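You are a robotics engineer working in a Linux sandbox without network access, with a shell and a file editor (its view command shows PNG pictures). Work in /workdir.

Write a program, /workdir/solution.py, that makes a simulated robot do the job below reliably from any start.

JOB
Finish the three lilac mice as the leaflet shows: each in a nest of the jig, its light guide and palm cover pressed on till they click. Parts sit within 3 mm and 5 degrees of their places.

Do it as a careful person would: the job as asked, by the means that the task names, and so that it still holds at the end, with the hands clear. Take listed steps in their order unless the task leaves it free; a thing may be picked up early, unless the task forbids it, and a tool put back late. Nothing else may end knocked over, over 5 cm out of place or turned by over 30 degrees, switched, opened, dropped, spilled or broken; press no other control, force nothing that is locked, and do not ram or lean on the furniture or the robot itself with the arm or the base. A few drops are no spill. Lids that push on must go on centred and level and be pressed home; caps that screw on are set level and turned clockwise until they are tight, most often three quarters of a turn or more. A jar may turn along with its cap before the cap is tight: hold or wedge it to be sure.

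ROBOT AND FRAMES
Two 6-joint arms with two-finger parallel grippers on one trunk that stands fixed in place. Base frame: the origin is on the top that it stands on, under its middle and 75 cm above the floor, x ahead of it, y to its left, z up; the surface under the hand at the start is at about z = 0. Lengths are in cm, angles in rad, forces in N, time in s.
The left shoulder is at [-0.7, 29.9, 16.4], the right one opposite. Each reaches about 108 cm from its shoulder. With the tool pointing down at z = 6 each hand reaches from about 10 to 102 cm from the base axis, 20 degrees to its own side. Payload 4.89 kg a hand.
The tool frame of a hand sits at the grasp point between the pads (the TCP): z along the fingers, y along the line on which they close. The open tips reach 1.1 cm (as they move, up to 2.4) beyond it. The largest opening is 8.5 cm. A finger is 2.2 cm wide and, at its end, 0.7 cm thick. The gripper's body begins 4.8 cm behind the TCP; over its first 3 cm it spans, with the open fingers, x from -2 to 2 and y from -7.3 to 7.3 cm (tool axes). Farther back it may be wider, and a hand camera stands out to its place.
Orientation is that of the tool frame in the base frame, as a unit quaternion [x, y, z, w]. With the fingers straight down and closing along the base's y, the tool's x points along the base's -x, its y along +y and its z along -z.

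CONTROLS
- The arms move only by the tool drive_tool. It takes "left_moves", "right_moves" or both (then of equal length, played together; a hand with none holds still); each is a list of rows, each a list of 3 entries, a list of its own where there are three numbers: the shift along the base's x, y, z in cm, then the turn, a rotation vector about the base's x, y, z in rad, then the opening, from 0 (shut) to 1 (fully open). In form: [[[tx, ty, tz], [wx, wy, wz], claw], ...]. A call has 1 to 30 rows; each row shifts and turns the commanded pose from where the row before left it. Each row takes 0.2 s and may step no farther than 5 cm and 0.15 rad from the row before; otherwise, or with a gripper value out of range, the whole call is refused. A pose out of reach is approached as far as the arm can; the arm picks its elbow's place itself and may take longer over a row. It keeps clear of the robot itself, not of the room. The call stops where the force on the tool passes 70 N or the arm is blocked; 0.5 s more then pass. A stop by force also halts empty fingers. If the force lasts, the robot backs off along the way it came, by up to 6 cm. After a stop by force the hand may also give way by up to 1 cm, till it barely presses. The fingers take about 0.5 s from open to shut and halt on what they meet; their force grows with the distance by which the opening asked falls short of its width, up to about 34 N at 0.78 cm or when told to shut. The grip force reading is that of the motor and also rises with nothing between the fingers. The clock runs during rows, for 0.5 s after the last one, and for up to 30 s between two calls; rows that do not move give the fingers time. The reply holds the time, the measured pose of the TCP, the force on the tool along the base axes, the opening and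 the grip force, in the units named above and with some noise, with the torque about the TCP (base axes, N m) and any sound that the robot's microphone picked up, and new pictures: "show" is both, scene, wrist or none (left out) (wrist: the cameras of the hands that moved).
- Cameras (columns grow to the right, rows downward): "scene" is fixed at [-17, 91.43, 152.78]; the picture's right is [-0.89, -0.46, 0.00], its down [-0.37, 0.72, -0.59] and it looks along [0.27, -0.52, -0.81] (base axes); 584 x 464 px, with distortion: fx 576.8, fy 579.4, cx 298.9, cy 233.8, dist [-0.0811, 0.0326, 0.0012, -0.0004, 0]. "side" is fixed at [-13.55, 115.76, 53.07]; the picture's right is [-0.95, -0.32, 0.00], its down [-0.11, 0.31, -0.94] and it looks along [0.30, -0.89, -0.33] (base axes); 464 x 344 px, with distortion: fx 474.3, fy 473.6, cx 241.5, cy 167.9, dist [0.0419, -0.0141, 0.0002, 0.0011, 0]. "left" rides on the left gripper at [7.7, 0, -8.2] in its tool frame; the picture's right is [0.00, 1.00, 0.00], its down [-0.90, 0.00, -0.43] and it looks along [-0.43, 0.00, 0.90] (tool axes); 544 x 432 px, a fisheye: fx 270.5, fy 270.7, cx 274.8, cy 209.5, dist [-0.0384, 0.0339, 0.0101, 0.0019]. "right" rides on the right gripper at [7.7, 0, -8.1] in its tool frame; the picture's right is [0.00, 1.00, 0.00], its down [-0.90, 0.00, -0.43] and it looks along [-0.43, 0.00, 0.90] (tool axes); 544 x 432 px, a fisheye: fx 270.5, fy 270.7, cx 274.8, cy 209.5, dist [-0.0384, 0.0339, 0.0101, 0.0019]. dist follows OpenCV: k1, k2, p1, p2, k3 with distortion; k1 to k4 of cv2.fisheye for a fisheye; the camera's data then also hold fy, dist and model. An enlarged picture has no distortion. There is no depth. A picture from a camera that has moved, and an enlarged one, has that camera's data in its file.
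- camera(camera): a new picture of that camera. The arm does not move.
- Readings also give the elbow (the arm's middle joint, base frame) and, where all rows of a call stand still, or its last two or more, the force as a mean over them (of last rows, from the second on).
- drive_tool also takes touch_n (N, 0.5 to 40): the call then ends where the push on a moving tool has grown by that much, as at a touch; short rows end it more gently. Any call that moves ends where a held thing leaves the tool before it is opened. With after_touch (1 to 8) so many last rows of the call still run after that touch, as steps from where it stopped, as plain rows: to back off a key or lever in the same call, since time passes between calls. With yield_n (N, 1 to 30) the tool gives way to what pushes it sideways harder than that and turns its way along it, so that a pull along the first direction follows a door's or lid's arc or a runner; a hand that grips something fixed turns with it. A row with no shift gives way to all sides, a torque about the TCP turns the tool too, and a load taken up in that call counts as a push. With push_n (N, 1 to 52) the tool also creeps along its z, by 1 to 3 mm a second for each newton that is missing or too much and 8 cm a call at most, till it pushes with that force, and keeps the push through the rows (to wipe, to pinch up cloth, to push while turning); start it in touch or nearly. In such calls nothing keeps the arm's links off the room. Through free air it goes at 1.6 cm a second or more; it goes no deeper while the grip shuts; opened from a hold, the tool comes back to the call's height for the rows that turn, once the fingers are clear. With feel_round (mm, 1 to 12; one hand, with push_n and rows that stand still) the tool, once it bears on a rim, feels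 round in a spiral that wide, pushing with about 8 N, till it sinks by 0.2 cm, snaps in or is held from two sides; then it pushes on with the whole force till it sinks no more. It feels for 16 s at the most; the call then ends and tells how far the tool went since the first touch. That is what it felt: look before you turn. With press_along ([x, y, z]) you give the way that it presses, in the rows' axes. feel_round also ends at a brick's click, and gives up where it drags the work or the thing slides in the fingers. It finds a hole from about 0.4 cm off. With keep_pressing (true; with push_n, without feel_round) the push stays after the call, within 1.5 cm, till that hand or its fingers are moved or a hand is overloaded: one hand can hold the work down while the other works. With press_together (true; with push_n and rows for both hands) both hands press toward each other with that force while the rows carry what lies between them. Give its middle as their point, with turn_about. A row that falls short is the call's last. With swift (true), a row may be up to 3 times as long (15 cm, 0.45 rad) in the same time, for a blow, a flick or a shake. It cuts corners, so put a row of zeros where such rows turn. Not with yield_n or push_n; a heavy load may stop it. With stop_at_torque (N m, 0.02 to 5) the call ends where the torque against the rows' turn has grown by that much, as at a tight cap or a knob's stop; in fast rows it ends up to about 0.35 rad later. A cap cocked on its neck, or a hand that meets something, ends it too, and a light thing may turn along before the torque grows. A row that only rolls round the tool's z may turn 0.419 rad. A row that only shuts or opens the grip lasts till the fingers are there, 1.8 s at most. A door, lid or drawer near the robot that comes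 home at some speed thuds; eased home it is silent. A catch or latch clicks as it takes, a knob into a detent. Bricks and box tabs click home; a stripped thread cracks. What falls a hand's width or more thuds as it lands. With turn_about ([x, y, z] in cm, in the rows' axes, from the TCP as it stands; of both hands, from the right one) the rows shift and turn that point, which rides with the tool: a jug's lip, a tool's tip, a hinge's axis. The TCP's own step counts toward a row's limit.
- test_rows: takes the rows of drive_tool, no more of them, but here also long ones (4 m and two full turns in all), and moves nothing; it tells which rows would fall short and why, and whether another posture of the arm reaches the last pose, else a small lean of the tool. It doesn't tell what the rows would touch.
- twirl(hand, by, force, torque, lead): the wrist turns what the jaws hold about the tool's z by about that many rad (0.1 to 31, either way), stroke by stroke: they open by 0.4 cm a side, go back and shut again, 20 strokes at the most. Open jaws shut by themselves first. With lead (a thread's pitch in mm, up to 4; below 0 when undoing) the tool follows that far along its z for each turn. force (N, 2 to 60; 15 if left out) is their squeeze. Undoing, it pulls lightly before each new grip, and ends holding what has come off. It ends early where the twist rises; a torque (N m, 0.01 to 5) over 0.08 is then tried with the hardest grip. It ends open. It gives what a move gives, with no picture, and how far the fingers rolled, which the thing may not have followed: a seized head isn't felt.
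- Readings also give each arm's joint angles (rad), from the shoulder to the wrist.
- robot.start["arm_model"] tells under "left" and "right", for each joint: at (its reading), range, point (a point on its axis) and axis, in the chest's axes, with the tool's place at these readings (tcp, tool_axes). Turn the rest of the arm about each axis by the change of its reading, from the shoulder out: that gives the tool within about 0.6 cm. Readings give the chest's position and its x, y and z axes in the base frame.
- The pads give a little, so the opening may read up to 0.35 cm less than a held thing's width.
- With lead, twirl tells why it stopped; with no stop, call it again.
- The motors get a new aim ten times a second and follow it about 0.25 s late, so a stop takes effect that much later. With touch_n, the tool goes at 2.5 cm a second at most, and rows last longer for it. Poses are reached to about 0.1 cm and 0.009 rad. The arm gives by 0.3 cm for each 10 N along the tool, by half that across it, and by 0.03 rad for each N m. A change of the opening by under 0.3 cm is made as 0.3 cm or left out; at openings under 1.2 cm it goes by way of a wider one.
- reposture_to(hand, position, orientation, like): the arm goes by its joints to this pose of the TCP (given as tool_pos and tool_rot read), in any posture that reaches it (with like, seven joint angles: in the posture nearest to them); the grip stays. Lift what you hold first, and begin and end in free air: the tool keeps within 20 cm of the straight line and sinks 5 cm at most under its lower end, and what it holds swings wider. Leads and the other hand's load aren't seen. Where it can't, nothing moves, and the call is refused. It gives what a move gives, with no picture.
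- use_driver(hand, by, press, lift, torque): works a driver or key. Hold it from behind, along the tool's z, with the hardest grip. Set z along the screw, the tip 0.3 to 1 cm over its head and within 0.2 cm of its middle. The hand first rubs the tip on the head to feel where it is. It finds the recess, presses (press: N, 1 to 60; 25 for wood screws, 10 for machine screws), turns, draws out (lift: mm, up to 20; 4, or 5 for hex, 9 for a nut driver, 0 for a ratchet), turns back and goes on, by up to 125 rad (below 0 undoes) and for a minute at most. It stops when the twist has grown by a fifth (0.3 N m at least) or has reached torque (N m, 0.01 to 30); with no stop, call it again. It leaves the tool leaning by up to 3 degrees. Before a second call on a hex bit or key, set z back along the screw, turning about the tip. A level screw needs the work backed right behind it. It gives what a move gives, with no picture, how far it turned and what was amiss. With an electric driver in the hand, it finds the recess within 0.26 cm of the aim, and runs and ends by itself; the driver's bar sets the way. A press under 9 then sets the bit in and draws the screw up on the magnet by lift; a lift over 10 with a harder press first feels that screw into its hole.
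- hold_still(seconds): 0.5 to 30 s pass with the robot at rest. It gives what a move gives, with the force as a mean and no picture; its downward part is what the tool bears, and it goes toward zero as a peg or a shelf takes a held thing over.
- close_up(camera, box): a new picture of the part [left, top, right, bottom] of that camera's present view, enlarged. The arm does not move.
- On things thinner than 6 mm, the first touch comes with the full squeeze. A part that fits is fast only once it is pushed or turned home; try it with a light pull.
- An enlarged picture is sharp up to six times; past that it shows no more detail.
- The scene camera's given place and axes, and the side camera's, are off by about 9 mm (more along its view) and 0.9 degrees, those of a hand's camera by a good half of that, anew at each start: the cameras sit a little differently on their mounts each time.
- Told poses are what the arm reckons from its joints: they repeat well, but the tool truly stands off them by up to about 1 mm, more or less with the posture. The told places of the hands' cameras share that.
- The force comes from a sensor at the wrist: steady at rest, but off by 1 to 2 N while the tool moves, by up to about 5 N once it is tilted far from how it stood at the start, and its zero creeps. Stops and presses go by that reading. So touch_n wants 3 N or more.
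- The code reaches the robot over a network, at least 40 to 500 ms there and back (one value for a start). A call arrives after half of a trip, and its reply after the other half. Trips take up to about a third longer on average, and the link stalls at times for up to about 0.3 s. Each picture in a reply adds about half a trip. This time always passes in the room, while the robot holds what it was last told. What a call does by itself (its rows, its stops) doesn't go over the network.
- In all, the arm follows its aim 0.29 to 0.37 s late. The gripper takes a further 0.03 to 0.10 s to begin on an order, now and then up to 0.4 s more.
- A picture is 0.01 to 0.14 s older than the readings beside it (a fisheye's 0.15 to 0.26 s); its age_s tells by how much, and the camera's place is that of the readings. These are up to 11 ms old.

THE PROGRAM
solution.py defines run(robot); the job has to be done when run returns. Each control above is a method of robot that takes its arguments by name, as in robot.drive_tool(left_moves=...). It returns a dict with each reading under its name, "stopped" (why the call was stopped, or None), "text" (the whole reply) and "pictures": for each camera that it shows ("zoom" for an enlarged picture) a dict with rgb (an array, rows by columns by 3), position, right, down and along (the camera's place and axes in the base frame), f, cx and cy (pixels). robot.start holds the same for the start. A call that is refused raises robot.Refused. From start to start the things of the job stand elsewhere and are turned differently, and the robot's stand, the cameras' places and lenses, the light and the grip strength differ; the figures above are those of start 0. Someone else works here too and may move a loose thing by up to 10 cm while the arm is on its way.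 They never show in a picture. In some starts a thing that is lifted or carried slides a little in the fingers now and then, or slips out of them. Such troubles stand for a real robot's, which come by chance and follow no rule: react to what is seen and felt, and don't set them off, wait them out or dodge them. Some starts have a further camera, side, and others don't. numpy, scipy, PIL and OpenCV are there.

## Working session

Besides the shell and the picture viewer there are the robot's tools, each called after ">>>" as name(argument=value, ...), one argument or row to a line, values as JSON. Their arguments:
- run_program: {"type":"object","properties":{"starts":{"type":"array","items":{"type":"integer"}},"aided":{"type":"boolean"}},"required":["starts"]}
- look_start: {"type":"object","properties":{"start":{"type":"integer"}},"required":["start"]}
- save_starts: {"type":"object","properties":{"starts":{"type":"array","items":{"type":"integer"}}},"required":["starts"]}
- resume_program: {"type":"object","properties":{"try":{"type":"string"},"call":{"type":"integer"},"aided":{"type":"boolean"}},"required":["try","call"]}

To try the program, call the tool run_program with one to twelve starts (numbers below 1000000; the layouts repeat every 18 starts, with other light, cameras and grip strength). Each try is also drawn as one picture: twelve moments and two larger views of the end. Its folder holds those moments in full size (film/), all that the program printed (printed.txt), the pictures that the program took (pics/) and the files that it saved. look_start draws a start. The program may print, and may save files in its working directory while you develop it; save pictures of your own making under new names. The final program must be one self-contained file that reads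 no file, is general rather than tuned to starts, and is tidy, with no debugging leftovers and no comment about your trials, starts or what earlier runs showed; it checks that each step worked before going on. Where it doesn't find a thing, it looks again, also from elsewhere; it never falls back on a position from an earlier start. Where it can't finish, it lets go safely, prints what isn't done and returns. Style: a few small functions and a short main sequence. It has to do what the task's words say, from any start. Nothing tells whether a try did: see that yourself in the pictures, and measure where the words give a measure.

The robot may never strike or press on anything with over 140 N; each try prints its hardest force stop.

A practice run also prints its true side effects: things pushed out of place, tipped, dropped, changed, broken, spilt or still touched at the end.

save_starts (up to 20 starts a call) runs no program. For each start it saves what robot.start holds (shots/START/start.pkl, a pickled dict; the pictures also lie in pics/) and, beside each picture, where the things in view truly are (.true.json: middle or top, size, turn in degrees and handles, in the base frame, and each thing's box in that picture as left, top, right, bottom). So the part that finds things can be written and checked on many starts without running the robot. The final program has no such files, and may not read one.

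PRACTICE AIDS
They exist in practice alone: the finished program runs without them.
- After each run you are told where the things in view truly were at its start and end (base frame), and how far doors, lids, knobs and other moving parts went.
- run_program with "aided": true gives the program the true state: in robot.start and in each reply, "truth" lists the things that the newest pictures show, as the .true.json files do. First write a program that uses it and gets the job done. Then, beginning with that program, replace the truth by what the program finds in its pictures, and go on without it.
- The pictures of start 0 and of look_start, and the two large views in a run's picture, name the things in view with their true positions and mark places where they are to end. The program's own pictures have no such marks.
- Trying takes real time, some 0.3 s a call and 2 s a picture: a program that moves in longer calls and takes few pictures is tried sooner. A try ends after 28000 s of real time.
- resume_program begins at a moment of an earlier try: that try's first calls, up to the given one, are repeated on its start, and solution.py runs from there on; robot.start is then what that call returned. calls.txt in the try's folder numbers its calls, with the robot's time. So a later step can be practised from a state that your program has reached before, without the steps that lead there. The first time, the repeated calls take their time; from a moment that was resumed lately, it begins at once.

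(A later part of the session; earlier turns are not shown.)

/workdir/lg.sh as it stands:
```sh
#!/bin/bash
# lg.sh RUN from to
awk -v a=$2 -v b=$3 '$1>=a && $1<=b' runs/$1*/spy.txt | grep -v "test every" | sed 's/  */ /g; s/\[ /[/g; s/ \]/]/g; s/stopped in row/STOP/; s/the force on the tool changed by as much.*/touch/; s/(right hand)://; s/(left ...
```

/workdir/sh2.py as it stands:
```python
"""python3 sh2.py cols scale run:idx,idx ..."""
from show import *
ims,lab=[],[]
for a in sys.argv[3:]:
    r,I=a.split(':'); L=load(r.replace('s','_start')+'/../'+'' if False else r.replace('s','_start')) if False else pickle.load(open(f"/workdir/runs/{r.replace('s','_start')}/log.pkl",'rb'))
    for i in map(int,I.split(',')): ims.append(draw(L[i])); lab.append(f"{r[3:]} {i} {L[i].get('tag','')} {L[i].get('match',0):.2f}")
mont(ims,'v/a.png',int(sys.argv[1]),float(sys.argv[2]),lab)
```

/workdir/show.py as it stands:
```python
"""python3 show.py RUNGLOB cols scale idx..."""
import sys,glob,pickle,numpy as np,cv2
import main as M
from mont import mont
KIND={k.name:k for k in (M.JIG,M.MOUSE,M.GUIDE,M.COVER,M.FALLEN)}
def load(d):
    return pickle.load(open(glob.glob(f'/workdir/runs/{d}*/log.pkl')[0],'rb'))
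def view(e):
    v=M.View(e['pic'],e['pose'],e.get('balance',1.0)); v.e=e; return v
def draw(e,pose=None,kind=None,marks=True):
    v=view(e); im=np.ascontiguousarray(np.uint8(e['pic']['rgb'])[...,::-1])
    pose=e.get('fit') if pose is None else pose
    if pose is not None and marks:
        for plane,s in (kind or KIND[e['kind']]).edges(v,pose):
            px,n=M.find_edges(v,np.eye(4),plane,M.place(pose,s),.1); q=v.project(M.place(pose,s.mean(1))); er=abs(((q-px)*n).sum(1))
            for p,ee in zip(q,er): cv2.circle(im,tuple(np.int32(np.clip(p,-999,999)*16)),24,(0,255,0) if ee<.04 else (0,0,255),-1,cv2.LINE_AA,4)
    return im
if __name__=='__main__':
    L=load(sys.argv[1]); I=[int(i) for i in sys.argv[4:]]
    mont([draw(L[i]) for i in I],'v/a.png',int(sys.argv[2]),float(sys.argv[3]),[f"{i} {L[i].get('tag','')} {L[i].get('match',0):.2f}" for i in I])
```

>>> run_program(
  starts=[200,201,202,203,204,205,206,207],
  aided=true,
)

```text
start 200: the program ran to its end; ended at 933 s after 466 calls; force stops 0; side effects: none; picture: runs/032_start200/film.png
truly, at the start (base frame, cm): bare lilac mouse middle [13.8, 1.0, 1.9], turned -28.0 degrees; bare lilac mouse middle [30.1, 35.3, 1.9], turned -69.0 degrees; bare lilac mouse middle [49.9, 48.2, 1.9], turned 154.0 degrees; pink light guide middle [28.8, -23.8, 1.6], turned -90.0 degrees; lilac palm cover middle [29.3, -33.8, 1.6], turned -95.0 degrees; pink light guide middle [37.0, -23.8, 1.6], turned -90.0 degrees; lilac palm cover middle [36.9, -34.3, 1.6], turned -87.0 degrees; pink light guide middle [45.2, -23.8, 1.6], turned -90.0 degrees; lilac palm cover middle [45.9, -33.3, 1.6], turned -92.0 degrees; leaflet middle [65.5, -10.6, 13.3], turned -96.0 degrees; brass weight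 middle [43.0, -70.0, 0.8], turned -90.0 degrees; yellow scroll wheel middle [36.0, -69.5, 1.8], turned -90.0 degrees; blue click switch middle [29.5, -68.5, 1.6], turned -90.0 degrees
truly, at the end (base frame, cm): bare lilac mouse middle [37.6, 10.0, 2.9], turned -90.0 degrees; bare lilac mouse middle [37.6, -10.0, 2.9], turned -90.0 degrees; bare lilac mouse middle [37.6, -0.1, 2.9], turned -89.0 degrees; pink light guide middle [38.7, 10.0, 3.8], turned -90.0 degrees; lilac palm cover middle [41.5, 10.0, 3.4], turned -89.0 degrees; pink light guide middle [38.6, 0.0, 3.8], turned -89.0 degrees; lilac palm cover middle [41.4, 0.0, 3.4], turned -89.0 degrees; pink light guide middle [38.7, -10.0, 3.8], turned -90.0 degrees; lilac palm cover middle [41.4, -10.0, 3.4], turned -88.0 degrees; yellow speed button middle [36.7, 10.0, 4.4], slid to -0.0 (shut 0.0, open 0.1); left mouse button middle [35.0, 8.2, 3.7], turned to -0.0 degrees (shut 0.0, open 1.0); right mouse button middle [35.0, 11.8, 3.7], turned to -0.0 degrees (shut 0.0, open 1.0); yellow thumb button middle [36.4, 6.9, 3.2], slid to -0.0 (shut 0.0, open 0.1); yellow speed button middle [36.6, -0.1, 4.4], slid to -0.0 (shut 0.0, open 0.1); scroll wheel middle [34.2, 10.0, 3.4], turned to -0.0 degrees (shut 0.0, open 360.0); right mouse button middle [34.9, 1.7, 3.7], turned to -0.0 degrees (shut 0.0, open 1.0)
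truly, parts that move: yellow speed button slides from 0 (shut) to 1 (open) mm: -0 at the start, -0 to -0 on the way, -0 at the end; left mouse button turns from 0 (shut) to 1 (open) degrees: -0 at the start, -0 to -0 on the way, -0 at the end; right mouse button turns from 0 (shut) to 1 (open) degrees: -0 at the start, -0 to -0 on the way, -0 at the end; yellow thumb button slides from 0 (shut) to 1 (open) mm: -0 at the start, -0 to -0 on the way, -0 at the end; scroll wheel turns from 0 (shut) to 360 (open) degrees: -0 at the start, -0 to -0 on the way, -0 at the end; left mouse button turns from 0 (shut) to 1 (open) degrees: -0 at the start, -0 to -0 on the way, -0 at the end; left mouse button turns from 0 (shut) to 1 (open) degrees: -0 at the start, -0 to -0 on the way, -0 at the end; scroll wheel turns from 0 (shut) to 360 (open) degrees: -0 at the start, -0 to -0 on the way, -0 at the end
96 left : INJECTED mouse.
414 left : INJECTED palm cover.
calls 466 pics 98 t 932.8 real 996

start 201: the program ran to its end; ended at 1522 s after 687 calls; force stops 2, the hardest at 70 N; side effects: none; picture: runs/032_start201/film.png
truly, at the start (base frame, cm): bare lilac mouse middle [21.3, 15.9, 1.9], turned -54.0 degrees; bare lilac mouse middle [24.4, 29.7, 1.9], turned -86.0 degrees; bare lilac mouse middle [44.5, 42.4, 1.9], turned -91.0 degrees; pink light guide middle [23.8, -28.8, 1.6], turned -90.0 degrees; lilac palm cover middle [23.7, -39.3, 1.6], turned -95.0 degrees; pink light guide middle [32.0, -28.8, 1.6], turned -90.0 degrees; lilac palm cover middle [32.2, -39.0, 1.6], turned -92.0 degrees; pink light guide middle [40.2, -28.8, 1.6], turned -90.0 degrees; lilac palm cover middle [40.5, -38.0, 1.6], turned -76.0 degrees; leaflet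 middle [55.9, 6.8, 13.3], turned -90.0 degrees; yellow thumb button middle [22.1, 12.6, 2.2], slid to -0.0 (shut 0.0, open 0.1); yellow speed button middle [20.5, 15.3, 3.4], slid to -0.0 (shut 0.0, open 0.1); yellow thumb button middle [43.2, 39.3, 2.2], slid to -0.0 (shut 0.0, open 0.1); left mouse button middle [20.2, 12.8, 2.7], turned to -0.0 degrees (shut 0.0, open 1.0)
truly, at the end (base frame, cm): bare lilac mouse middle [32.6, -4.9, 2.9], turned -90.0 degrees; bare lilac mouse middle [32.6, -15.0, 2.9], turned -89.0 degrees; bare lilac mouse middle [32.6, 5.2, 2.9], turned -89.0 degrees; pink light guide middle [34.0, -5.0, 4.2], turned -90.0 degrees; lilac palm cover middle [23.7, -39.3, 1.6], turned -95.0 degrees; pink light guide middle [33.7, -15.0, 3.8], turned 91.0 degrees; lilac palm cover middle [32.2, -39.0, 1.6], turned -92.0 degrees; pink light guide middle [35.5, 0.8, 1.2], turned 2.0 degrees; lilac palm cover middle [40.5, -38.0, 1.6], turned -76.0 degrees; yellow speed button middle [31.6, 5.2, 4.4], slid to -0.0 (shut 0.0, open 0.1); yellow speed button middle [31.6, -4.9, 4.4], slid to -0.0 (shut 0.0, open 0.1); yellow thumb button middle [31.4, 2.1, 3.2], slid to -0.0 (shut 0.0, open 0.1); left mouse button middle [29.9, 3.3, 3.7], turned to -0.0 degrees (shut 0.0, open 1.0); right mouse button middle [29.9, -3.1, 3.7], turned to -0.0 degrees (shut 0.0, open 1.0); scroll wheel middle [29.1, 5.1, 3.4], turned to 0.0 degrees (shut 0.0, open 360.0); scroll wheel middle [29.1, -4.9, 3.4], turned to -0.0 degrees (shut 0.0, open 360.0)
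truly, parts that move: yellow thumb button slides from 0 (shut) to 1 (open) mm: -0 at the start, -0 to -0 on the way, -0 at the end; yellow speed button slides from 0 (shut) to 1 (open) mm: -0 at the start, -0 to -0 on the way, -0 at the end; left mouse button turns from 0 (shut) to 1 (open) degrees: -0 at the start, -0 to -0 on the way, -0 at the end; right mouse button turns from 0 (shut) to 1 (open) degrees: -0 at the start, -0 to -0 on the way, -0 at the end; scroll wheel turns from 0 (shut) to 360 (open) degrees: -0 at the start, -0.4 to -0 on the way, 0 at the end; right mouse button turns from 0 (shut) to 1 (open) degrees: -0 at the start, -0 to -0 on the way, -0 at the end; right mouse button turns from 0 (shut) to 1 (open) degrees: -0 at the start, -0 to -0 on the way, -0 at the end; left mouse button turns from 0 (shut) to 1 (open) degrees: -0 at the start, -0 to -0 on the way, -0 at the end
70 left : INJECTED mouse.
176 left : INJECTED guide.
195 fallen guide was not gripped.
213 fallen guide is not between fingers.
229 fallen guide is not between fingers.
248 left : stopped in row 4 (left hand): force on tool p
328 left : INJECTED guide.
396 guide lies askew.
405 guide lies askew.
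413 guide lies askew.
421 guide lies askew.
429 guide lies askew.
437 guide lies askew.
445 guide lies askew.
448 FAILED guide 0
474 no guide was found.
503 fallen guide was not gripped.
535 guide is not between fingers.
577 guide is not between fingers.
630 left : INJECTED guide.
648 fallen guide is not between fingers.
667 fallen guide was not gripped.
684 left : out of reach.
687 FAILED guide 10
calls 687 pics 165 t 1522.2 real 1826

start 202: the program ran to its end; ended at 1246 s after 624 calls; force stops 1, the hardest at 75 N; side effects: none; picture: runs/032_start202/film.png
truly, at the start (base frame, cm): bare lilac mouse middle [30.3, 33.0, 1.9], turned -107.0 degrees; bare lilac mouse middle [13.9, 3.5, 1.9], turned 29.0 degrees; bare lilac mouse middle [38.4, 47.7, 1.9], turned -143.0 degrees; pink light guide middle [28.8, -23.8, 1.6], turned -90.0 degrees; lilac palm cover middle [28.7, -34.3, 1.6], turned -95.0 degrees; pink light guide middle [37.0, -23.8, 1.6], turned -90.0 degrees; lilac palm cover middle [36.8, -34.5, 1.6], turned -89.0 degrees; pink light guide middle [45.2, -23.8, 1.6], turned -90.0 degrees; lilac palm cover middle [44.5, -33.2, 1.6], turned -87.0 degrees; leaflet middle [65.6, 0.2, 13.3], turned -88.0 degrees; yellow speed button middle [29.4, 33.2, 3.4], slid to -0.0 (shut 0.0, open 0.1); yellow thumb button middle [28.2, 30.4, 2.2], slid to -0.0 (shut 0.0, open 0.1); left mouse button middle [27.2, 32.0, 2.7], turned to -0.0 degrees (shut 0.0, open 1.0); right mouse button middle [28.3, 35.5, 2.7], turned to -0.0 degrees (shut 0.0, open 1.0); scroll wheel middle [27.0, 34.0, 2.4], turned to -0.0 degrees (shut 0.0, open 360.0); yellow speed button middle [37.8, 48.5, 3.4], slid to -0.0 (shut 0.0, open 0.1)
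truly, at the end (base frame, cm): bare lilac mouse middle [37.7, -9.9, 2.9], turned -90.0 degrees; bare lilac mouse middle [37.6, 10.1, 2.9], turned -89.0 degrees; bare lilac mouse middle [37.6, 0.0, 2.9], turned -89.0 degrees; pink light guide middle [38.7, 10.1, 3.8], turned -89.0 degrees; lilac palm cover middle [41.5, 10.2, 3.4], turned -89.0 degrees; pink light guide middle [38.6, 0.0, 3.8], turned -89.0 degrees; lilac palm cover middle [23.7, -0.9, 1.0], turned 81.0 degrees; pink light guide middle [38.8, -9.9, 3.8], turned -90.0 degrees; lilac palm cover middle [41.6, -9.9, 3.4], turned -90.0 degrees; yellow speed button middle [36.6, 10.1, 4.4], slid to -0.0 (shut 0.0, open 0.1); right mouse button middle [34.9, 11.9, 3.7], turned to -0.0 degrees (shut 0.0, open 1.0); left mouse button middle [35.0, 8.3, 3.7], turned to -0.0 degrees (shut 0.0, open 1.0); yellow thumb button middle [36.4, 7.0, 3.2], slid to -0.0 (shut 0.0, open 0.1); scroll wheel middle [34.1, 10.1, 3.4], turned to -0.0 degrees (shut 0.0, open 360.0); yellow speed button middle [36.6, 0.0, 4.4], slid to -0.0 (shut 0.0, open 0.1); right mouse button middle [34.9, 1.8, 3.7], turned to -0.0 degrees (shut 0.0, open 1.0)
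truly, parts that move: yellow speed button slides from 0 (shut) to 1 (open) mm: -0 at the start, -0 to -0 on the way, -0 at the end; yellow thumb button slides from 0 (shut) to 1 (open) mm: -0 at the start, -0 to -0 on the way, -0 at the end; left mouse button turns from 0 (shut) to 1 (open) degrees: -0 at the start, -0 to -0 on the way, -0 at the end; right mouse button turns from 0 (shut) to 1 (open) degrees: -0 at the start, -0 to -0 on the way, -0 at the end; scroll wheel turns from 0 (shut) to 360 (open) degrees: -0 at the start, -0 to -0 on the way, -0 at the end; right mouse button turns from 0 (shut) to 1 (open) degrees: -0 at the start, -0 to -0 on the way, -0 at the end; right mouse button turns from 0 (shut) to 1 (open) degrees: -0 at the start, -0 to -0 on the way, -0 at the end; left mouse button turns from 0 (shut) to 1 (open) degrees: -0 at the start, -0 to -0 on the way, -0 at the end
133 right : stopped in row 5 (right hand): held thing le
238 right : INJECTED guide.
260 fallen guide was not gripped.
275 fallen guide is not between fingers.
461 left : INJECTED palm cover.
474 palm cover is not there.
487 palm cover is not there.
500 palm cover is not there.
513 palm cover is not there.
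526 palm cover is not there.
539 palm cover is not there.
552 palm cover is not there.
555 FAILED palm cover 0
574 palm cover has slipped out.
calls 624 pics 132 t 1246.0 real 1345

start 203: the program ran to its end; ended at 1531 s after 805 calls; force stops 0; side effects: none; picture: runs/032_start203/film.png
truly, at the start (base frame, cm): bare lilac mouse middle [23.6, 20.2, 1.9], turned 101.0 degrees; bare lilac mouse middle [48.1, 22.2, 1.9], turned -77.0 degrees; bare lilac mouse middle [29.7, 38.5, 1.9], turned -84.0 degrees; pink light guide middle [23.8, -23.8, 1.6], turned -90.0 degrees; lilac palm cover middle [22.5, -34.0, 1.6], turned -95.0 degrees; pink light guide middle [32.0, -23.8, 1.6], turned -90.0 degrees; lilac palm cover middle [32.5, -33.3, 1.6], turned -87.0 degrees; pink light guide middle [40.2, -23.8, 1.6], turned -90.0 degrees; lilac palm cover middle [40.8, -34.1, 1.6], turned -83.0 degrees; leaflet middle [59.1, -6.7, 13.3], turned -95.0 degrees; yellow speed button middle [47.1, 22.0, 3.4], slid to -0.0 (shut 0.0, open 0.1); yellow thumb button middle [47.5, 18.9, 2.2], slid to -0.0 (shut 0.0, open 0.1); left mouse button middle [45.9, 19.9, 2.7], turned to -0.0 degrees (shut 0.0, open 1.0); scroll wheel middle [44.7, 21.5, 2.4], turned to -0.0 degrees (shut 0.0, open 360.0); right mouse button middle [45.1, 23.4, 2.7], turned to -0.0 degrees (shut 0.0, open 1.0); right mouse button middle [26.5, 19.0, 2.7], turned to -0.0 degrees (shut 0.0, open 1.0)
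truly, at the end (base frame, cm): bare lilac mouse middle [32.7, 10.0, 2.9], turned -90.0 degrees; bare lilac mouse middle [32.6, 0.1, 2.9], turned -90.0 degrees; bare lilac mouse middle [32.8, -10.1, 2.9], turned -90.0 degrees; pink light guide middle [33.8, 10.0, 3.8], turned -90.0 degrees; lilac palm cover middle [22.5, -34.0, 1.6], turned -95.0 degrees; pink light guide middle [33.7, 0.1, 3.8], turned -91.0 degrees; lilac palm cover middle [32.5, -33.3, 1.6], turned -87.0 degrees; pink light guide middle [38.0, -8.9, 2.2], turned -76.0 degrees; lilac palm cover middle [36.6, -10.1, 3.7], turned -89.0 degrees; yellow speed button middle [31.8, -10.1, 4.4], slid to -0.0 (shut 0.0, open 0.1); right mouse button middle [30.1, -8.3, 3.7], turned to -0.0 degrees (shut 0.0, open 1.0); left mouse button middle [30.1, -11.9, 3.7], turned to -0.0 degrees (shut 0.0, open 1.0); yellow thumb button middle [31.5, -13.2, 3.2], slid to -0.0 (shut 0.0, open 0.1); scroll wheel middle [29.3, -10.1, 3.4], turned to 0.0 degrees (shut 0.0, open 360.0); yellow thumb button middle [31.4, -3.0, 3.2], slid to -0.0 (shut 0.0, open 0.1); yellow speed button middle [31.7, 0.1, 4.4], slid to -0.0 (shut 0.0, open 0.1)
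truly, parts that move: yellow speed button slides from 0 (shut) to 1 (open) mm: -0 at the start, -0 to -0 on the way, -0 at the end; yellow thumb button slides from 0 (shut) to 1 (open) mm: -0 at the start, -0 to -0 on the way, -0 at the end; left mouse button turns from 0 (shut) to 1 (open) degrees: -0 at the start, -0 to -0 on the way, -0 at the end; scroll wheel turns from 0 (shut) to 360 (open) degrees: -0 at the start, -0 to 0.3 on the way, 0 at the end; right mouse button turns from 0 (shut) to 1 (open) degrees: -0 at the start, -0 to -0 on the way, -0 at the end; right mouse button turns from 0 (shut) to 1 (open) degrees: -0 at the start, -0 to -0 on the way, -0 at the end; right mouse button turns from 0 (shut) to 1 (open) degrees: -0 at the start, -0 to -0 on the way, -0 at the end; right mouse button turns from 0 (shut) to 1 (open) degrees: -0 at the start, -0 to -0 on the way, -0 at the end
128 left : stopped in row 28 (left hand): held thing lef
151 left : stopped in row 5 (left hand): held thing left
209 guide has slipped out.
228 fallen guide is not between fingers.
244 fallen guide is not there.
260 fallen guide is not there.
280 fallen guide is not between fingers.
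301 fallen guide is not between fingers.
320 fallen guide is not between fingers.
340 fallen guide is not between fingers.
343 FAILED guide -10
479 palm cover lies askew.
527 palm cover did not click.
576 palm cover did not click.
606 palm cover lies askew.
658 palm cover did not click.
704 palm cover did not click.
754 palm cover did not click.
802 palm cover did not click.
805 FAILED palm cover -10
calls 805 pics 161 t 1530.6 real 1906

start 204: the program ran to its end; ended at 303 s after 179 calls; force stops 0; side effects: none; picture: runs/032_start204/film.png
truly, at the start (base frame, cm): bare lilac mouse middle [21.1, 11.2, 1.9], turned -70.0 degrees; bare lilac mouse middle [43.5, 16.3, 1.9], turned 135.0 degrees; bare lilac mouse middle [21.5, 36.8, 1.9], turned -147.0 degrees; pink light guide middle [28.8, -33.8, 1.6], turned -90.0 degrees; lilac palm cover middle [27.8, -44.0, 1.6], turned -95.0 degrees; pink light guide middle [37.0, -33.8, 1.6], turned -90.0 degrees; lilac palm cover middle [37.1, -43.4, 1.6], turned -79.0 degrees; pink light guide middle [45.2, -33.8, 1.6], turned -90.0 degrees; lilac palm cover middle [45.2, -43.1, 1.6], turned -90.0 degrees; leaflet middle [64.4, 3.4, 13.3], turned -91.0 degrees; yellow scroll wheel middle [36.0, -79.5, 1.8], turned -90.0 degrees; brass weight middle [43.0, -80.0, 0.8], turned -90.0 degrees; green circuit board middle [36.6, -89.2, 2.1], turned -90.0 degrees; yellow speed button middle [44.2, 17.0, 3.4], slid to -0.0 (shut 0.0, open 0.1); right mouse button middle [46.7, 17.0, 2.7], turned to -0.0 degrees (shut 0.0, open 1.0); scroll wheel middle [46.0, 18.8, 2.4], turned to -0.0 degrees (shut 0.0, open 360.0)
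truly, at the end (base frame, cm): bare lilac mouse middle [20.0, 12.2, 1.9], turned -66.0 degrees; bare lilac mouse middle [25.5, 8.2, 2.2], turned -40.0 degrees; bare lilac mouse middle [21.5, 36.8, 1.9], turned -147.0 degrees; pink light guide middle [28.8, -33.8, 1.6], turned -90.0 degrees; lilac palm cover middle [27.8, -44.0, 1.6], turned -95.0 degrees; pink light guide middle [37.0, -33.8, 1.6], turned -90.0 degrees; lilac palm cover middle [37.1, -43.4, 1.6], turned -79.0 degrees; pink light guide middle [45.2, -33.8, 1.6], turned -90.0 degrees; lilac palm cover middle [45.2, -43.1, 1.6], turned -90.0 degrees; yellow speed button middle [19.2, 11.8, 3.4], slid to -0.0 (shut 0.0, open 0.1); left mouse button middle [18.4, 9.4, 2.7], turned to -0.0 degrees (shut 0.0, open 1.0); right mouse button middle [16.9, 12.8, 2.7], turned to -0.0 degrees (shut 0.0, open 1.0); scroll wheel middle [16.9, 10.8, 2.4], turned to 0.0 degrees (shut 0.0, open 360.0); yellow thumb button middle [20.2, 8.9, 2.2], slid to -0.0 (shut 0.0, open 0.1); right mouse button middle [25.5, 11.5, 1.6], turned to -0.0 degrees (shut 0.0, open 1.0); yellow speed button middle [25.5, 9.0, 0.6], slid to -0.0 (shut 0.0, open 0.1)
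truly, parts that move: yellow speed button slides from 0 (shut) to 1 (open) mm: -0 at the start, -0 to -0 on the way, -0 at the end; right mouse button turns from 0 (shut) to 1 (open) degrees: -0 at the start, -0 to -0 on the way, -0 at the end; scroll wheel turns from 0 (shut) to 360 (open) degrees: -0 at the start, -17.9 to -0 on the way, 0 at the end; left mouse button turns from 0 (shut) to 1 (open) degrees: -0 at the start, -0 to -0 on the way, -0 at the end; yellow thumb button slides from 0 (shut) to 1 (open) mm: -0 at the start, -0 to -0 on the way, -0 at the end; right mouse button turns from 0 (shut) to 1 (open) degrees: -0 at the start, -0 to -0 on the way, -0 at the end; right mouse button turns from 0 (shut) to 1 (open) degrees: -0 at the start, -0 to -0 on the way, -0 at the end; right mouse button turns from 0 (shut) to 1 (open) degrees: -0 at the start, -0 to -0 on the way, -0 at the end
71 left : INJECTED mouse.
86 mouse is not between fingers.
101 mouse is not between fingers.
116 mouse is not between fingers.
131 mouse is not between fingers.
146 mouse is not between fingers.
161 mouse is not between fingers.
176 mouse is not between fingers.
179 FAILED mouse -10
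calls 179 pics 46 t 302.6 real 360

start 205: the program ran to its end; ended at 1621 s after 775 calls; force stops 1, the hardest at 70 N; side effects: none; picture: runs/032_start205/film.png
truly, at the start (base frame, cm): bare lilac mouse middle [26.9, 20.9, 1.9], turned 124.0 degrees; bare lilac mouse middle [53.9, 21.6, 1.9], turned 19.0 degrees; bare lilac mouse middle [23.0, 40.0, 1.9], turned 96.0 degrees; pink light guide middle [23.8, -28.8, 1.6], turned -90.0 degrees; lilac palm cover middle [23.5, -37.1, 1.6], turned -86.0 degrees; pink light guide middle [32.0, -28.8, 1.6], turned -90.0 degrees; lilac palm cover middle [32.9, -37.2, 1.6], turned -89.0 degrees; pink light guide middle [40.2, -28.8, 1.6], turned -90.0 degrees; lilac palm cover middle [40.6, -38.5, 1.6], turned -82.0 degrees; leaflet middle [58.7, -10.1, 13.3], turned -81.0 degrees; right mouse button middle [53.1, 18.5, 2.7], turned to -0.0 degrees (shut 0.0, open 1.0); scroll wheel middle [55.0, 18.3, 2.4], turned to -0.0 degrees (shut 0.0, open 360.0); yellow speed button middle [54.2, 20.7, 3.4], slid to -0.0 (shut 0.0, open 0.1); left mouse button middle [56.5, 19.7, 2.7], turned to -0.0 degrees (shut 0.0, open 1.0); right mouse button middle [30.1, 20.8, 2.7], turned to -0.0 degrees (shut 0.0, open 1.0); yellow speed button middle [27.7, 21.4, 3.4], slid to -0.0 (shut 0.0, open 0.1)
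truly, at the end (base frame, cm): bare lilac mouse middle [32.7, -15.1, 2.9], turned -90.0 degrees; bare lilac mouse middle [32.7, -5.0, 2.9], turned -90.0 degrees; bare lilac mouse middle [32.6, 5.1, 2.9], turned -90.0 degrees; pink light guide middle [33.6, 5.1, 3.8], turned -89.0 degrees; lilac palm cover middle [36.6, -5.0, 3.4], turned -89.0 degrees; pink light guide middle [33.8, -5.0, 3.8], turned -90.0 degrees; lilac palm cover middle [36.6, -15.0, 3.4], turned -90.0 degrees; pink light guide middle [33.8, -15.1, 3.8], turned -90.0 degrees; lilac palm cover middle [22.6, -43.6, 1.4], turned -3.0 degrees; yellow speed button middle [31.7, -15.1, 4.4], slid to -0.0 (shut 0.0, open 0.1); left mouse button middle [30.0, -16.9, 3.7], turned to -0.0 degrees (shut 0.0, open 1.0); right mouse button middle [30.0, -13.2, 3.7], turned to -0.0 degrees (shut 0.0, open 1.0); scroll wheel middle [29.2, -15.1, 3.4], turned to -0.0 degrees (shut 0.0, open 360.0)
truly, parts that move: right mouse button turns from 0 (shut) to 1 (open) degrees: -0 at the start, -0 to -0 on the way, -0 at the end; scroll wheel turns from 0 (shut) to 360 (open) degrees: -0 at the start, -0.2 to -0 on the way, -0 at the end; yellow speed button slides from 0 (shut) to 1 (open) mm: -0 at the start, -0 to -0 on the way, -0 at the end; left mouse button turns from 0 (shut) to 1 (open) degrees: -0 at the start, -0 to -0 on the way, -0 at the end; right mouse button turns from 0 (shut) to 1 (open) degrees: -0 at the start, -0 to -0 on the way, -0 at the end; right mouse button turns from 0 (shut) to 1 (open) degrees: -0 at the start, -0 to -0 on the way, -0 at the end; yellow thumb button slides from 0 (shut) to 1 (open) mm: -0 at the start, -0 to -0 on the way, -0 at the end; scroll wheel turns from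 0 (shut) to 360 (open) degrees: -0 at the start, -0 to -0 on the way, -0 at the end
97 left : INJECTED mouse.
166 left : INJECTED mouse.
277 guide has slipped out.
320 guide has slipped out.
359 left : INJECTED palm cover.
428 left : INJECTED palm cover.
514 no palm cover was found.
544 no palm cover was found.
587 no palm cover was found.
618 no palm cover was found.
662 no palm cover was found.
693 no palm cover was found.
737 no palm cover was found.
768 no palm cover was found.
771 FAILED palm cover 10
calls 775 pics 241 t 1621.2 real 1862

start 206: the program ran to its end; ended at 1370 s after 723 calls; force stops 0; side effects: none; picture: runs/032_start206/film.png
truly, at the start (base frame, cm): bare lilac mouse middle [9.9, 24.9, 1.9], turned -47.0 degrees; bare lilac mouse middle [32.8, 61.5, 1.9], turned -82.0 degrees; bare lilac mouse middle [14.9, 72.9, 1.9], turned -47.0 degrees; pink light guide middle [23.8, 1.2, 1.6], turned -90.0 degrees; lilac palm cover middle [24.1, -8.0, 1.6], turned -93.0 degrees; pink light guide middle [32.0, 1.2, 1.6], turned -90.0 degrees; lilac palm cover middle [31.3, -7.7, 1.6], turned -90.0 degrees; pink light guide middle [40.2, 1.2, 1.6], turned -90.0 degrees; lilac palm cover middle [41.2, -7.2, 1.6], turned -88.0 degrees; yellow speed button middle [31.8, 61.3, 3.4], slid to -0.0 (shut 0.0, open 0.1); yellow thumb button middle [32.0, 58.3, 2.2], slid to -0.0 (shut 0.0, open 0.1); left mouse button middle [30.4, 59.3, 2.7], turned to -0.0 degrees (shut 0.0, open 1.0); right mouse button middle [29.9, 62.9, 2.7], turned to -0.0 degrees (shut 0.0, open 1.0); scroll wheel middle [29.4, 61.0, 2.4], turned to -0.0 degrees (shut 0.0, open 360.0); leaflet middle [58.0, 24.2, 13.3], turned -88.0 degrees; yellow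 thumb button middle [16.1, 69.8, 2.2], slid to -0.0 (shut 0.0, open 0.1)
truly, at the end (base frame, cm): bare lilac mouse middle [32.6, 35.0, 2.9], turned -90.0 degrees; bare lilac mouse middle [32.7, 15.2, 2.9], turned -90.0 degrees; bare lilac mouse middle [32.7, 25.1, 2.9], turned -90.0 degrees; pink light guide middle [33.6, 35.0, 3.8], turned -90.0 degrees; lilac palm cover middle [36.6, 25.1, 3.4], turned -90.0 degrees; pink light guide middle [33.8, 25.1, 3.8], turned -89.0 degrees; lilac palm cover middle [36.6, 15.2, 3.4], turned -91.0 degrees; pink light guide middle [38.6, 12.0, 1.2], turned -138.0 degrees; lilac palm cover middle [38.4, -10.0, 1.4], turned 133.0 degrees; yellow thumb button middle [31.5, 12.1, 3.2], slid to -0.0 (shut 0.0, open 0.1); left mouse button middle [30.1, 13.4, 3.7], turned to -0.0 degrees (shut 0.0, open 1.0); yellow speed button middle [31.8, 15.2, 4.4], slid to -0.0 (shut 0.0, open 0.1); scroll wheel middle [29.3, 15.2, 3.4], turned to -0.0 degrees (shut 0.0, open 360.0); right mouse button middle [30.1, 17.0, 3.7], turned to -0.0 degrees (shut 0.0, open 1.0); left mouse button middle [30.1, 23.2, 3.7], turned to -0.0 degrees (shut 0.0, open 1.0); yellow speed button middle [31.7, 25.1, 4.4], slid to -0.0 (shut 0.0, open 0.1)
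truly, parts that move: yellow speed button slides from 0 (shut) to 1 (open) mm: -0 at the start, -0 to -0 on the way, -0 at the end; yellow thumb button slides from 0 (shut) to 1 (open) mm: -0 at the start, -0 to -0 on the way, -0 at the end; left mouse button turns from 0 (shut) to 1 (open) degrees: -0 at the start, -0 to -0 on the way, -0 at the end; right mouse button turns from 0 (shut) to 1 (open) degrees: -0 at the start, -0 to -0 on the way, -0 at the end; scroll wheel turns from 0 (shut) to 360 (open) degrees: -0 at the start, -0 to -0 on the way, -0 at the end; left mouse button turns from 0 (shut) to 1 (open) degrees: -0 at the start, -0 to -0 on the way, -0 at the end; left mouse button turns from 0 (shut) to 1 (open) degrees: -0 at the start, -0 to -0 on the way, -0 at the end; left mouse button turns from 0 (shut) to 1 (open) degrees: -0 at the start, -0 to -0 on the way, -0 at the end
181 guide has slipped out.
200 fallen guide is not between fingers.
220 fallen guide is not between fingers.
239 fallen guide is not between fingers.
259 fallen guide is not between fingers.
278 fallen guide is not between fingers.
298 fallen guide is not between fingers.
317 fallen guide is not between fingers.
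320 FAILED guide -10
445 right : INJECTED palm cover.
563 no palm cover was found.
591 no palm cover was found.
615 palm cover is not there.
636 palm cover is not there.
657 palm cover is not there.
678 palm cover is not there.
699 palm cover is not there.
720 palm cover is not there.
723 FAILED palm cover 10
calls 723 pics 201 t 1370.0 real 1595

start 207: the program ran to its end; ended at 1828 s after 854 calls; force stops 0; side effects: none; picture: runs/032_start207/film.png
truly, at the start (base frame, cm): bare lilac mouse middle [44.7, 41.4, 1.9], turned 89.0 degrees; bare lilac mouse middle [21.9, 13.6, 1.9], turned 42.0 degrees; bare lilac mouse middle [37.2, 25.2, 1.9], turned 151.0 degrees; pink light guide middle [28.8, -33.8, 1.6], turned -90.0 degrees; lilac palm cover middle [29.0, -43.0, 1.6], turned -89.0 degrees; pink light guide middle [37.0, -33.8, 1.6], turned -90.0 degrees; lilac palm cover middle [36.8, -42.8, 1.6], turned -99.0 degrees; pink light guide middle [45.2, -33.8, 1.6], turned -90.0 degrees; lilac palm cover middle [44.5, -44.2, 1.6], turned -87.0 degrees; leaflet middle [60.7, 1.7, 13.3], turned -85.0 degrees; right mouse button middle [40.0, 26.6, 2.7], turned to -0.0 degrees (shut 0.0, open 1.0); yellow speed button middle [37.6, 26.0, 3.4], slid to -0.0 (shut 0.0, open 0.1); scroll wheel middle [38.8, 28.2, 2.4], turned to -0.0 degrees (shut 0.0, open 360.0); left mouse button middle [36.8, 28.4, 2.7], turned to -0.0 degrees (shut 0.0, open 1.0); brass weight middle [43.0, -80.0, 0.8], turned -90.0 degrees; yellow scroll wheel middle [36.0, -79.5, 1.8], turned -90.0 degrees
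truly, at the end (base frame, cm): bare lilac mouse middle [37.6, 0.2, 2.9], turned -89.0 degrees; bare lilac mouse middle [37.7, -9.8, 2.9], turned -91.0 degrees; bare lilac mouse middle [37.7, -20.1, 2.9], turned -90.0 degrees; pink light guide middle [38.7, 0.2, 3.8], turned 91.0 degrees; lilac palm cover middle [29.0, -43.0, 1.6], turned -89.0 degrees; pink light guide middle [26.1, -18.6, 0.2], turned 88.0 degrees; lilac palm cover middle [33.7, -41.5, 1.4], turned -168.0 degrees; pink light guide middle [38.8, -20.1, 3.8], turned 90.0 degrees; lilac palm cover middle [41.6, -20.1, 3.4], turned -90.0 degrees; yellow thumb button middle [36.5, -23.2, 3.2], slid to -0.0 (shut 0.0, open 0.1); left mouse button middle [35.1, -21.9, 3.7], turned to -0.0 degrees (shut 0.0, open 1.0); yellow speed button middle [36.8, -20.1, 4.4], slid to -0.0 (shut 0.0, open 0.1); scroll wheel middle [34.3, -20.1, 3.4], turned to 0.5 degrees (shut 0.0, open 360.0); right mouse button middle [35.1, -18.3, 3.7], turned to -0.0 degrees (shut 0.0, open 1.0); yellow thumb button middle [36.4, -12.9, 3.2], slid to -0.0 (shut 0.0, open 0.1); left mouse button middle [35.0, -11.6, 3.7], turned to -0.0 degrees (shut 0.0, open 1.0)
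truly, parts that move: right mouse button turns from 0 (shut) to 1 (open) degrees: -0 at the start, -0 to -0 on the way, -0 at the end; yellow speed button slides from 0 (shut) to 1 (open) mm: -0 at the start, -0 to -0 on the way, -0 at the end; scroll wheel turns from 0 (shut) to 360 (open) degrees: -0 at the start, -0 to 0.5 on the way, 0.5 at the end; left mouse button turns from 0 (shut) to 1 (open) degrees: -0 at the start, -0 to -0 on the way, -0 at the end; left mouse button turns from 0 (shut) to 1 (open) degrees: -0 at the start, -0 to -0 on the way, -0 at the end; yellow thumb button slides from 0 (shut) to 1 (open) mm: -0 at the start, -0 to -0 on the way, -0 at the end; left mouse button turns from 0 (shut) to 1 (open) degrees: -0 at the start, -0 to -0 on the way, -0 at the end; left mouse button turns from 0 (shut) to 1 (open) degrees: -0 at the start, -0 to -0 on the way, -0 at the end
135 left : stopped in row 27 (left hand): held thing lef
192 guide has slipped out.
207 fallen guide is not there.
252 right : stopped in row 22 (right hand): held thing l
272 fallen guide is not between fingers.
374 left : INJECTED guide.
396 fallen guide was not gripped.
415 fallen guide was not gripped.
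430 fallen guide is not between fingers.
449 fallen guide was not gripped.
464 fallen guide is not between fingers.
479 fallen guide is not between fingers.
496 fallen guide was not gripped.
499 FAILED guide 0
523 left : INJECTED guide.
539 fallen guide is not between fingers.
554 fallen guide is not between fingers.
569 fallen guide is not between fingers.
585 fallen guide is not there.
613 guide is not there.
767 right : INJECTED palm cover.
779 palm cover is not there.
791 palm cover is not there.
803 palm cover is not there.
815 palm cover is not there.
827 palm cover is not there.
839 palm cover is not there.
851 palm cover is not there.
854 FAILED palm cover 0
calls 854 pics 193 t 1828.2 real 2188
```

```bash
cd /workdir && cat solution.py && ./lg.sh 032_start201 176 260 175 | grep -E " [MR] |PRINT|STOP|touch" | cut -c1-170
```

```text
import sys; sys.path.insert(0,'/workdir'); from inject import run
176 PRINT Trying again: the left arm did not arrive: INJECTED light guide.
182 M find l guide #43 m=0.58 NONE at [32.66 -14.54 3.58 0.69] d [-1.01 0.43 -0.22 0.67 0.1 -0.17] err [4.16 7.56 2.88] -89.3 tilt 64
187 R l fallen #45 m=[0.41 0.93] at [28.33 -21.94 1. -100.39 -69.32 13.53] [28.5, -22.1, 0.7] 64
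191 M take_hold l guide #46 m=0.97 at [28.45 -22.07 0.75 -88.09] d [-0.19 0.1 -0.22 4.18 3.93 -4.37] err [-0.05 0.03 0.05] -178.1 tilt 64
193 l 17 {'touch_n': 6} t 398.6 p [30.81, -22.07, 3.42] F [-0.8, -0.1, 0.9] w 2.24 g 0.1 STOP 13  touch
194 M take_hold l guide #47 m=0.96 at [28.44 -22.04 0.79 -86.73] d [0.02 -0.02 0.05 0.61 0.91 -1.75] err [-0.06 0.06 0.09] -176.7 tilt 64
195 PRINT Trying again: the fallen light guide was not gripped.
201 M find l guide #48 m=0.58 NONE at [32.66 -14.54 3.58 0.67] d [-1. 0.43 -0.22 0.66 0.11 -0.16] err [2.16 12.36 2.68] -177.3 tilt 103
206 R l fallen #50 m=[0.38 0.93] at [30.48 -26.84 1.32 -29.64 -86.23 28.7] [30.5, -26.9, 0.9] 103
210 M take_hold l guide #51 m=0.99 at [30.42 -26.94 1.1 150.83] d [-0.21 -0.1 0.05 8.67 -15.62 -2.27] err [-0.08 -0.04 0.2] -27.2 tilt 103
212 l 17 {'touch_n': 6} t 442.0 p [30.56, -24.53, 3.97] F [-0.3, 0.5, 1.3] w 2.24 g 0.1 STOP 12  touch
213 M take_hold l guide #52 m=0.99 at [30.42 -26.92 1.05 154.37] d [-0.05 0.02 0.01 -0.71 -0.53 -0.79] err [-0.08 -0.02 0.15] -23.6 tilt 103
213 PRINT Trying again: the fallen light guide is not between the fingers.
214 l 4 t 443.8 p [30.47, -24.36, 4.08] F [-2.0, -0.9, 1.3] w 3.44 g 0.0  STOP 1  the force on the tool passed its limit at 70 N (the readings are from after the stop); t
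222 R l fallen #54 m=[0.42 0.96] at [30.52 -26.88 0.87 166.54 -74.63 -167.53] [30.5, -26.9, 0.9] 103
226 M take_hold l guide #55 m=1.00 at [30.46 -26.92 1.04 -177.44] d [0.17 -0.05 0.01 -4.17 0.71 -0.31] err [-0.04 -0.02 0.14] 4.6 tilt 103
228 l 17 {'touch_n': 6} t 473.6 p [30.38, -29.33, 5.14] F [-0.3, -0.3, 1.5] w 2.24 g 0.2  STOP 8  touch
229 M take_hold l guide #56 m=0.99 at [30.41 -26.92 1.1 -175.8] d [0.07 0. 0.03 -0.43 -0.27 0.8] err [-0.09 -0.02 0.2] 6.2 tilt 103
229 PRINT Trying again: the fallen light guide is not between the fingers.
238 R l fallen #58 m=[0.41 0.91] at [32.17 -28.77 1.3 -0.83 11.21 -3.4] [32.2, -28.9, 1.6] 10
242 M take_hold l guide #59 m=0.93 at [32.1 -28.96 1.33 179.86] d [0.07 0.19 0. 0.6 1.4 -1.25] err [-0.1 -0.06 -0.27] 179.9 tilt 10
244 l 17 {'touch_n': 6} t 507.4 p [32.1, -31.36, 3.24] F [-0.5, -0.5, -0.1] w 2.24 g 0.1 
245 M take_hold l guide #60 m=0.96 at [32.1 -28.99 1.33 179.95] d [0. 0.03 0. 0.09 -0.27 0.55] err [-0.1 -0.09 -0.27] 179.9 tilt 10
248 l 6 t 513.6 p [31.99, -31.38, 3.65] F [0.8, -1.0, 1.4] w 0.35 g 37.6  STOP 4  the force on the tool passed its limit at 70 N (the readings are from after the stop); t
248 PRINT Trying again: the left arm did not arrive: STOP 4  the force on the tool passed its limit at 70 N (the readings are from after the stop); the commanded pose is 
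251 l 20 {'touch_n': 4} t 521.9 p [32.02, -31.35, 3.62] F [-0.1, -0.7, 0.7] w 0.35 g 36.8  STOP 18  touch
260 R l light #62 m=[0.96 0.96] at [32.34 -28.81 1.64 173.1 -0.25 -0.06] [32.3, -29.0, 1.9] 6
```

```bash
cd /workdir && for s in 201 202 203 206 207; do echo == $s; grep -E " R . |PRINT" runs/032_start$s/spy.txt | grep -E "fallen|guide" | sed 's/  */ /g; s/Trying again: //; s/the fallen light guide//' | grep -vE "R . light .*\] 0$" | cut -c1-125 | head -30; done
```

```text
== 201
176 PRINT the left arm did not arrive: INJECTED light guide.
187 R l fallen #45 m=[0.41 0.93] at [ 28.33 -21.94 1. -100.39 -69.32 13.53] [28.5, -22.1, 0.7] 64
195 PRINT  was not gripped.
206 R l fallen #50 m=[0.38 0.93] at [ 30.48 -26.84 1.32 -29.64 -86.23 28.7 ] [30.5, -26.9, 0.9] 103
213 PRINT  is not between the fingers.
222 R l fallen #54 m=[0.42 0.96] at [ 30.52 -26.88 0.87 166.54 -74.63 -167.53] [30.5, -26.9, 0.9] 103
229 PRINT  is not between the fingers.
238 R l fallen #58 m=[0.41 0.91] at [ 32.17 -28.77 1.3 -0.83 11.21 -3.4 ] [32.2, -28.9, 1.6] 10
328 PRINT the left arm did not arrive: INJECTED light guide.
339 R l fallen #77 m=[0.16 0.96] at [ 40.72 -9.04 1.96 40.55 -86.37 -90.5 ] [41.0, -9.2, 1.2] 90
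396 PRINT the light guide lies askew.
405 PRINT the light guide lies askew.
413 PRINT the light guide lies askew.
421 PRINT the light guide lies askew.
429 PRINT the light guide lies askew.
437 PRINT the light guide lies askew.
445 PRINT the light guide lies askew.
448 PRINT FAILED light guide 0
474 PRINT no light guide was found.
485 R r fallen #120 m=[0.26 0.34] NONE at [ 53.87 5.9 1.94 -36.94 -16.33 -49.47] [34.0, -5.0, 4.2] 3
486 R r fallen #121 m=[0.22 0.36] NONE at [ 53.99 -7.73 -0.05 20.48 -53.98 5.55] [34.0, -5.0, 4.2] 3
491 R r fallen #123 m=[0.42 0.51] NONE at [ 50.53 -14.64 -0.53 82.69 3.87 -4.14] [33.7, -15.0, 3.8] 0
492 R r fallen #124 m=[0.27 0.99] at [ 29.2 -26.13 1.49 104.25 -43.52 -84.95] [29.3, -26.7, 0.6] 90
503 PRINT  was not gripped.
511 R r fallen #128 m=[0.36 1. ] at [ 29.19 -26.96 1.3 -91.65 -83.49 110.78] [29.2, -27.1, 0.6] 90
535 PRINT the light guide is not between the fingers.
553 R r fallen #136 m=[0.35 0.93] at [ 14.53 -1.75 0.28 27.71 -86.96 10.23] [14.5, -1.8, 0.2] 90
577 PRINT the light guide is not between the fingers.
595 R r fallen #144 m=[0.3 0.89] at [ 14.71 -1.7 1.05 18.58 -57.5 19.24] [14.5, -1.8, 0.2] 90
630 PRINT the left arm did not arrive: INJECTED light guide.
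== 202
238 PRINT the right arm did not arrive: INJECTED light guide.
249 R r fallen #55 m=[0.23 0.97] at [ 24.97 -12.32 2.79 -85.57 -83.29 -101.03] [25.0, -13.5, 0.2] 90
260 PRINT  was not gripped.
268 R r fallen #59 m=[0.32 0.97] at [ 24.98 -13.29 1.84 -88.9 -79.16 -98.23] [25.0, -13.5, 0.2] 90
275 PRINT  is not between the fingers.
283 R r fallen #63 m=[0.08 0.35] NONE at [27.56 -9.47 1.71 -0.01 -1.28 33.32] [25.0, -13.5, 0.2] 90
284 R r fallen #64 m=[0.22 0.97] at [ 24.99 -13.28 1.84 -91.58 -79.41 -95.69] [25.0, -13.5, 0.2] 90
== 203
209 PRINT the light guide has slipped out.
220 R l fallen #51 m=[0.28 0.99] at [ 38.05 -8.89 2.3 -20.88 -85.41 -148.85] [38.0, -8.8, 2.2] 98
228 PRINT  is not between the fingers.
240 R l fallen #56 m=[0.26 0.84] at [ 37.54 -8.61 3.69 -12.09 41.26 -26.67] [37.9, -8.7, 2.2] 98
244 PRINT  is not where it was expected.
256 R l fallen #60 m=[0.27 0.77] at [ 37.59 -8.59 3.63 -11.58 38.48 -27.06] [37.9, -8.7, 2.2] 98
260 PRINT  is not where it was expected.
271 R l fallen #64 m=[0.23 0.24] NONE at [ 38.63 -6.86 3.7 -36.95 -77.72 80.35] [37.9, -8.7, 2.2] 98
272 R l fallen #65 m=[0.27 0.99] at [ 37.94 -8.76 2.23 -14.6 -85.3 -154.83] [37.9, -8.7, 2.2] 98
280 PRINT  is not between the fingers.
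292 R l fallen #70 m=[0.27 0.65] NONE at [37.94 -8.95 2.95 23.22 32.04 20.67] [37.9, -8.7, 2.2] 98
293 R l fallen #71 m=[0.28 0.99] at [ 37.95 -8.78 2.33 -25.85 -84.7 -142.96] [37.9, -8.7, 2.2] 98
301 PRINT  is not between the fingers.
313 R l fallen #76 m=[0.27 0.66] at [37.96 -8.91 2.91 23.61 31.82 20.84] [37.9, -8.7, 2.2] 98
320 PRINT  is not between the fingers.
332 R l fallen #81 m=[0.28 0.61] NONE at [37.98 -8.93 2.9 23.2 31.29 20.67] [37.9, -8.7, 2.2] 98
333 R l fallen #82 m=[0.23 1. ] at [ 37.83 -8.81 2.82 -168.54 -58.9 -2.27] [37.9, -8.7, 2.2] 98
340 PRINT  is not between the fingers.
343 PRINT FAILED light guide -10
== 206
181 PRINT the light guide has slipped out.
192 R r fallen #46 m=[0.26 0.3 ] NONE at [ 39.57 12.83 2.56 163.18 -59.2 -166.86] [37.9, 12.1, 1.7] 97
193 R r fallen #47 m=[0.35 1. ] at [ 37.89 12.16 1.87 -91.67 -78.42 -110.15] [37.9, 12.1, 1.7] 97
200 PRINT  is not between the fingers.
212 R r fallen #53 m=[0.36 1. ] at [ 37.87 12.13 1.77 -99.8 -79.25 -102.57] [38.0, 12.1, 1.7] 95
220 PRINT  is not between the fingers.
231 R r fallen #58 m=[0.22 0.27] NONE at [ 38.73 10.47 1.01 -104.88 -23.37 84.38] [38.2, 12.2, 1.7] 96
232 R r fallen #59 m=[0.24 1. ] at [ 38.12 12.16 1.9 -98.8 -82.55 -113.72] [38.2, 12.2, 1.7] 96
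239 PRINT  is not between the fingers.
250 R r fallen #64 m=[0.19 0.47] NONE at [ 40.6 12. 2.75 -0.3 -18.78 21.85] [38.2, 12.2, 1.7] 96
251 R r fallen #65 m=[0.31 1. ] at [ 38.17 12.18 1.65 -107.86 -80.28 -105.77] [38.2, 12.2, 1.7] 96
259 PRINT  is not between the fingers.
271 R r fallen #71 m=[0.28 1. ] at [ 38.15 12.13 1.93 -89.45 -82.82 -124.28] [38.2, 12.2, 1.7] 96
278 PRINT  is not between the fingers.
289 R r fallen #76 m=[0.24 0.5 ] NONE at [ 40.58 12.05 2.81 -0.25 -18.3 20.36] [38.2, 12.2, 1.7] 96
290 R r fallen #77 m=[0.31 1. ] at [ 38.2 12.16 1.56 -105.03 -80.84 -108.88] [38.2, 12.2, 1.7] 96
298 PRINT  is not between the fingers.
309 R r fallen #82 m=[0.24 0.34] NONE at [ 38.39 11.63 1.78 96.12 -23.82 -140.72] [38.2, 12.2, 1.7] 96
310 R r fallen #83 m=[0.22 1. ] at [ 38.17 12.12 1.91 -93.67 -82.6 -119.86] [38.2, 12.2, 1.7] 96
317 PRINT  is not between the fingers.
320 PRINT FAILED light guide -10
== 207
192 PRINT the light guide has slipped out.
203 R l fallen #52 m=[0.26 0.74] at [ 37.79 -20.15 4.91 174.12 -77.09 175.69] [37.8, -20.2, 5.0] 102
207 PRINT  is not where it was expected.
218 R l fallen #56 m=[0.24 0.74] at [ 37.78 -20.14 4.82 -140.71 -73.54 132.09] [37.8, -20.2, 5.0] 102
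264 R r fallen #65 m=[0.28 0.61] NONE at [ 27.89 -14.23 2.4 132.03 39.44 -153.44] [28.1, -13.8, 1.2] 90
265 R r fallen #66 m=[0.34 1. ] at [ 28.02 -13.88 1.48 24.14 -86.74 90.59] [28.1, -13.8, 1.2] 90
272 PRINT  is not between the fingers.
280 R r fallen #70 m=[0.2 0.34] NONE at [ 32.78 -9.14 -0.6 -103.04 -46.51 95.83] [28.1, -13.8, 1.2] 90
281 R r fallen #71 m=[0.38 1. ] at [ 28.01 -13.88 1.29 -133.32 -88.82 -112.22] [28.1, -13.8, 1.2] 90
374 PRINT the left arm did not arrive: INJECTED light guide.
385 R l fallen #89 m=[0.23 0.7 ] at [ 27.46 -14.85 1.71 -86.61 42.52 -140.91] [27.3, -15.0, 1.1] 84
396 PRINT  was not gripped.
404 R l fallen #93 m=[0.34 0.99] at [ 26.49 -17.17 1.5 -168.8 -69.52 114.43] [26.6, -17.1, 0.9] 100
415 PRINT  was not gripped.
423 R l fallen #97 m=[0.35 1. ] at [ 25.96 -18.8 0.99 162.4 -75.21 -167.21] [26.0, -18.7, 0.6] 106
430 PRINT  is not between the fingers.
438 R l fallen #101 m=[0.47 0.68] at [ 25.9 -19.09 2.6 -35.96 -44.46 41.87] [26.0, -18.7, 0.6] 106
449 PRINT  was not gripped.
457 R l fallen #105 m=[0.35 1. ] at [ 25.95 -18.8 0.99 162.6 -75.21 -167.36] [26.0, -18.7, 0.6] 106
464 PRINT  is not between the fingers.
472 R l fallen #109 m=[0.35 1. ] at [ 25.98 -18.77 1.01 162.8 -75.29 -167.66] [26.0, -18.7, 0.6] 106
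479 PRINT  is not between the fingers.
487 R l fallen #113 m=[0.46 0.49] NONE at [ 26.03 -20.45 1.57 144.51 -29.82 -101.8 ] [26.0, -18.7, 0.6] 106
488 R l fallen #114 m=[0.29 1. ] at [ 25.95 -18.81 1. 161.56 -75.13 -166.29] [26.0, -18.7, 0.6] 106
496 PRINT  was not gripped.
499 PRINT FAILED light guide 0
523 PRINT the left arm did not arrive: INJECTED light guide.
531 R l fallen #122 m=[0.2 0.31] NONE at [ 24.57 -14.34 1.58 46.22 -9.45 27.68] [24.8, -16.4, 0.5] 87
532 R l fallen #123 m=[0.19 0.82] at [ 24.89 -16.28 0.68 -133.32 -86.56 -15.17] [24.8, -16.4, 0.5] 87
539 PRINT  is not between the fingers.
```

```bash
cd /workdir && python3 sh2.py 4 0.62 032s201:46,51,128,78 032s202:56,60 032s203:52,66 032s206:48,54 032s207:53,67,90,94,98,124 && python3 -c "
import cv2;print(cv2.imread('v/a.png').shape)"
```

```text
(1348, 1348, 3)
```

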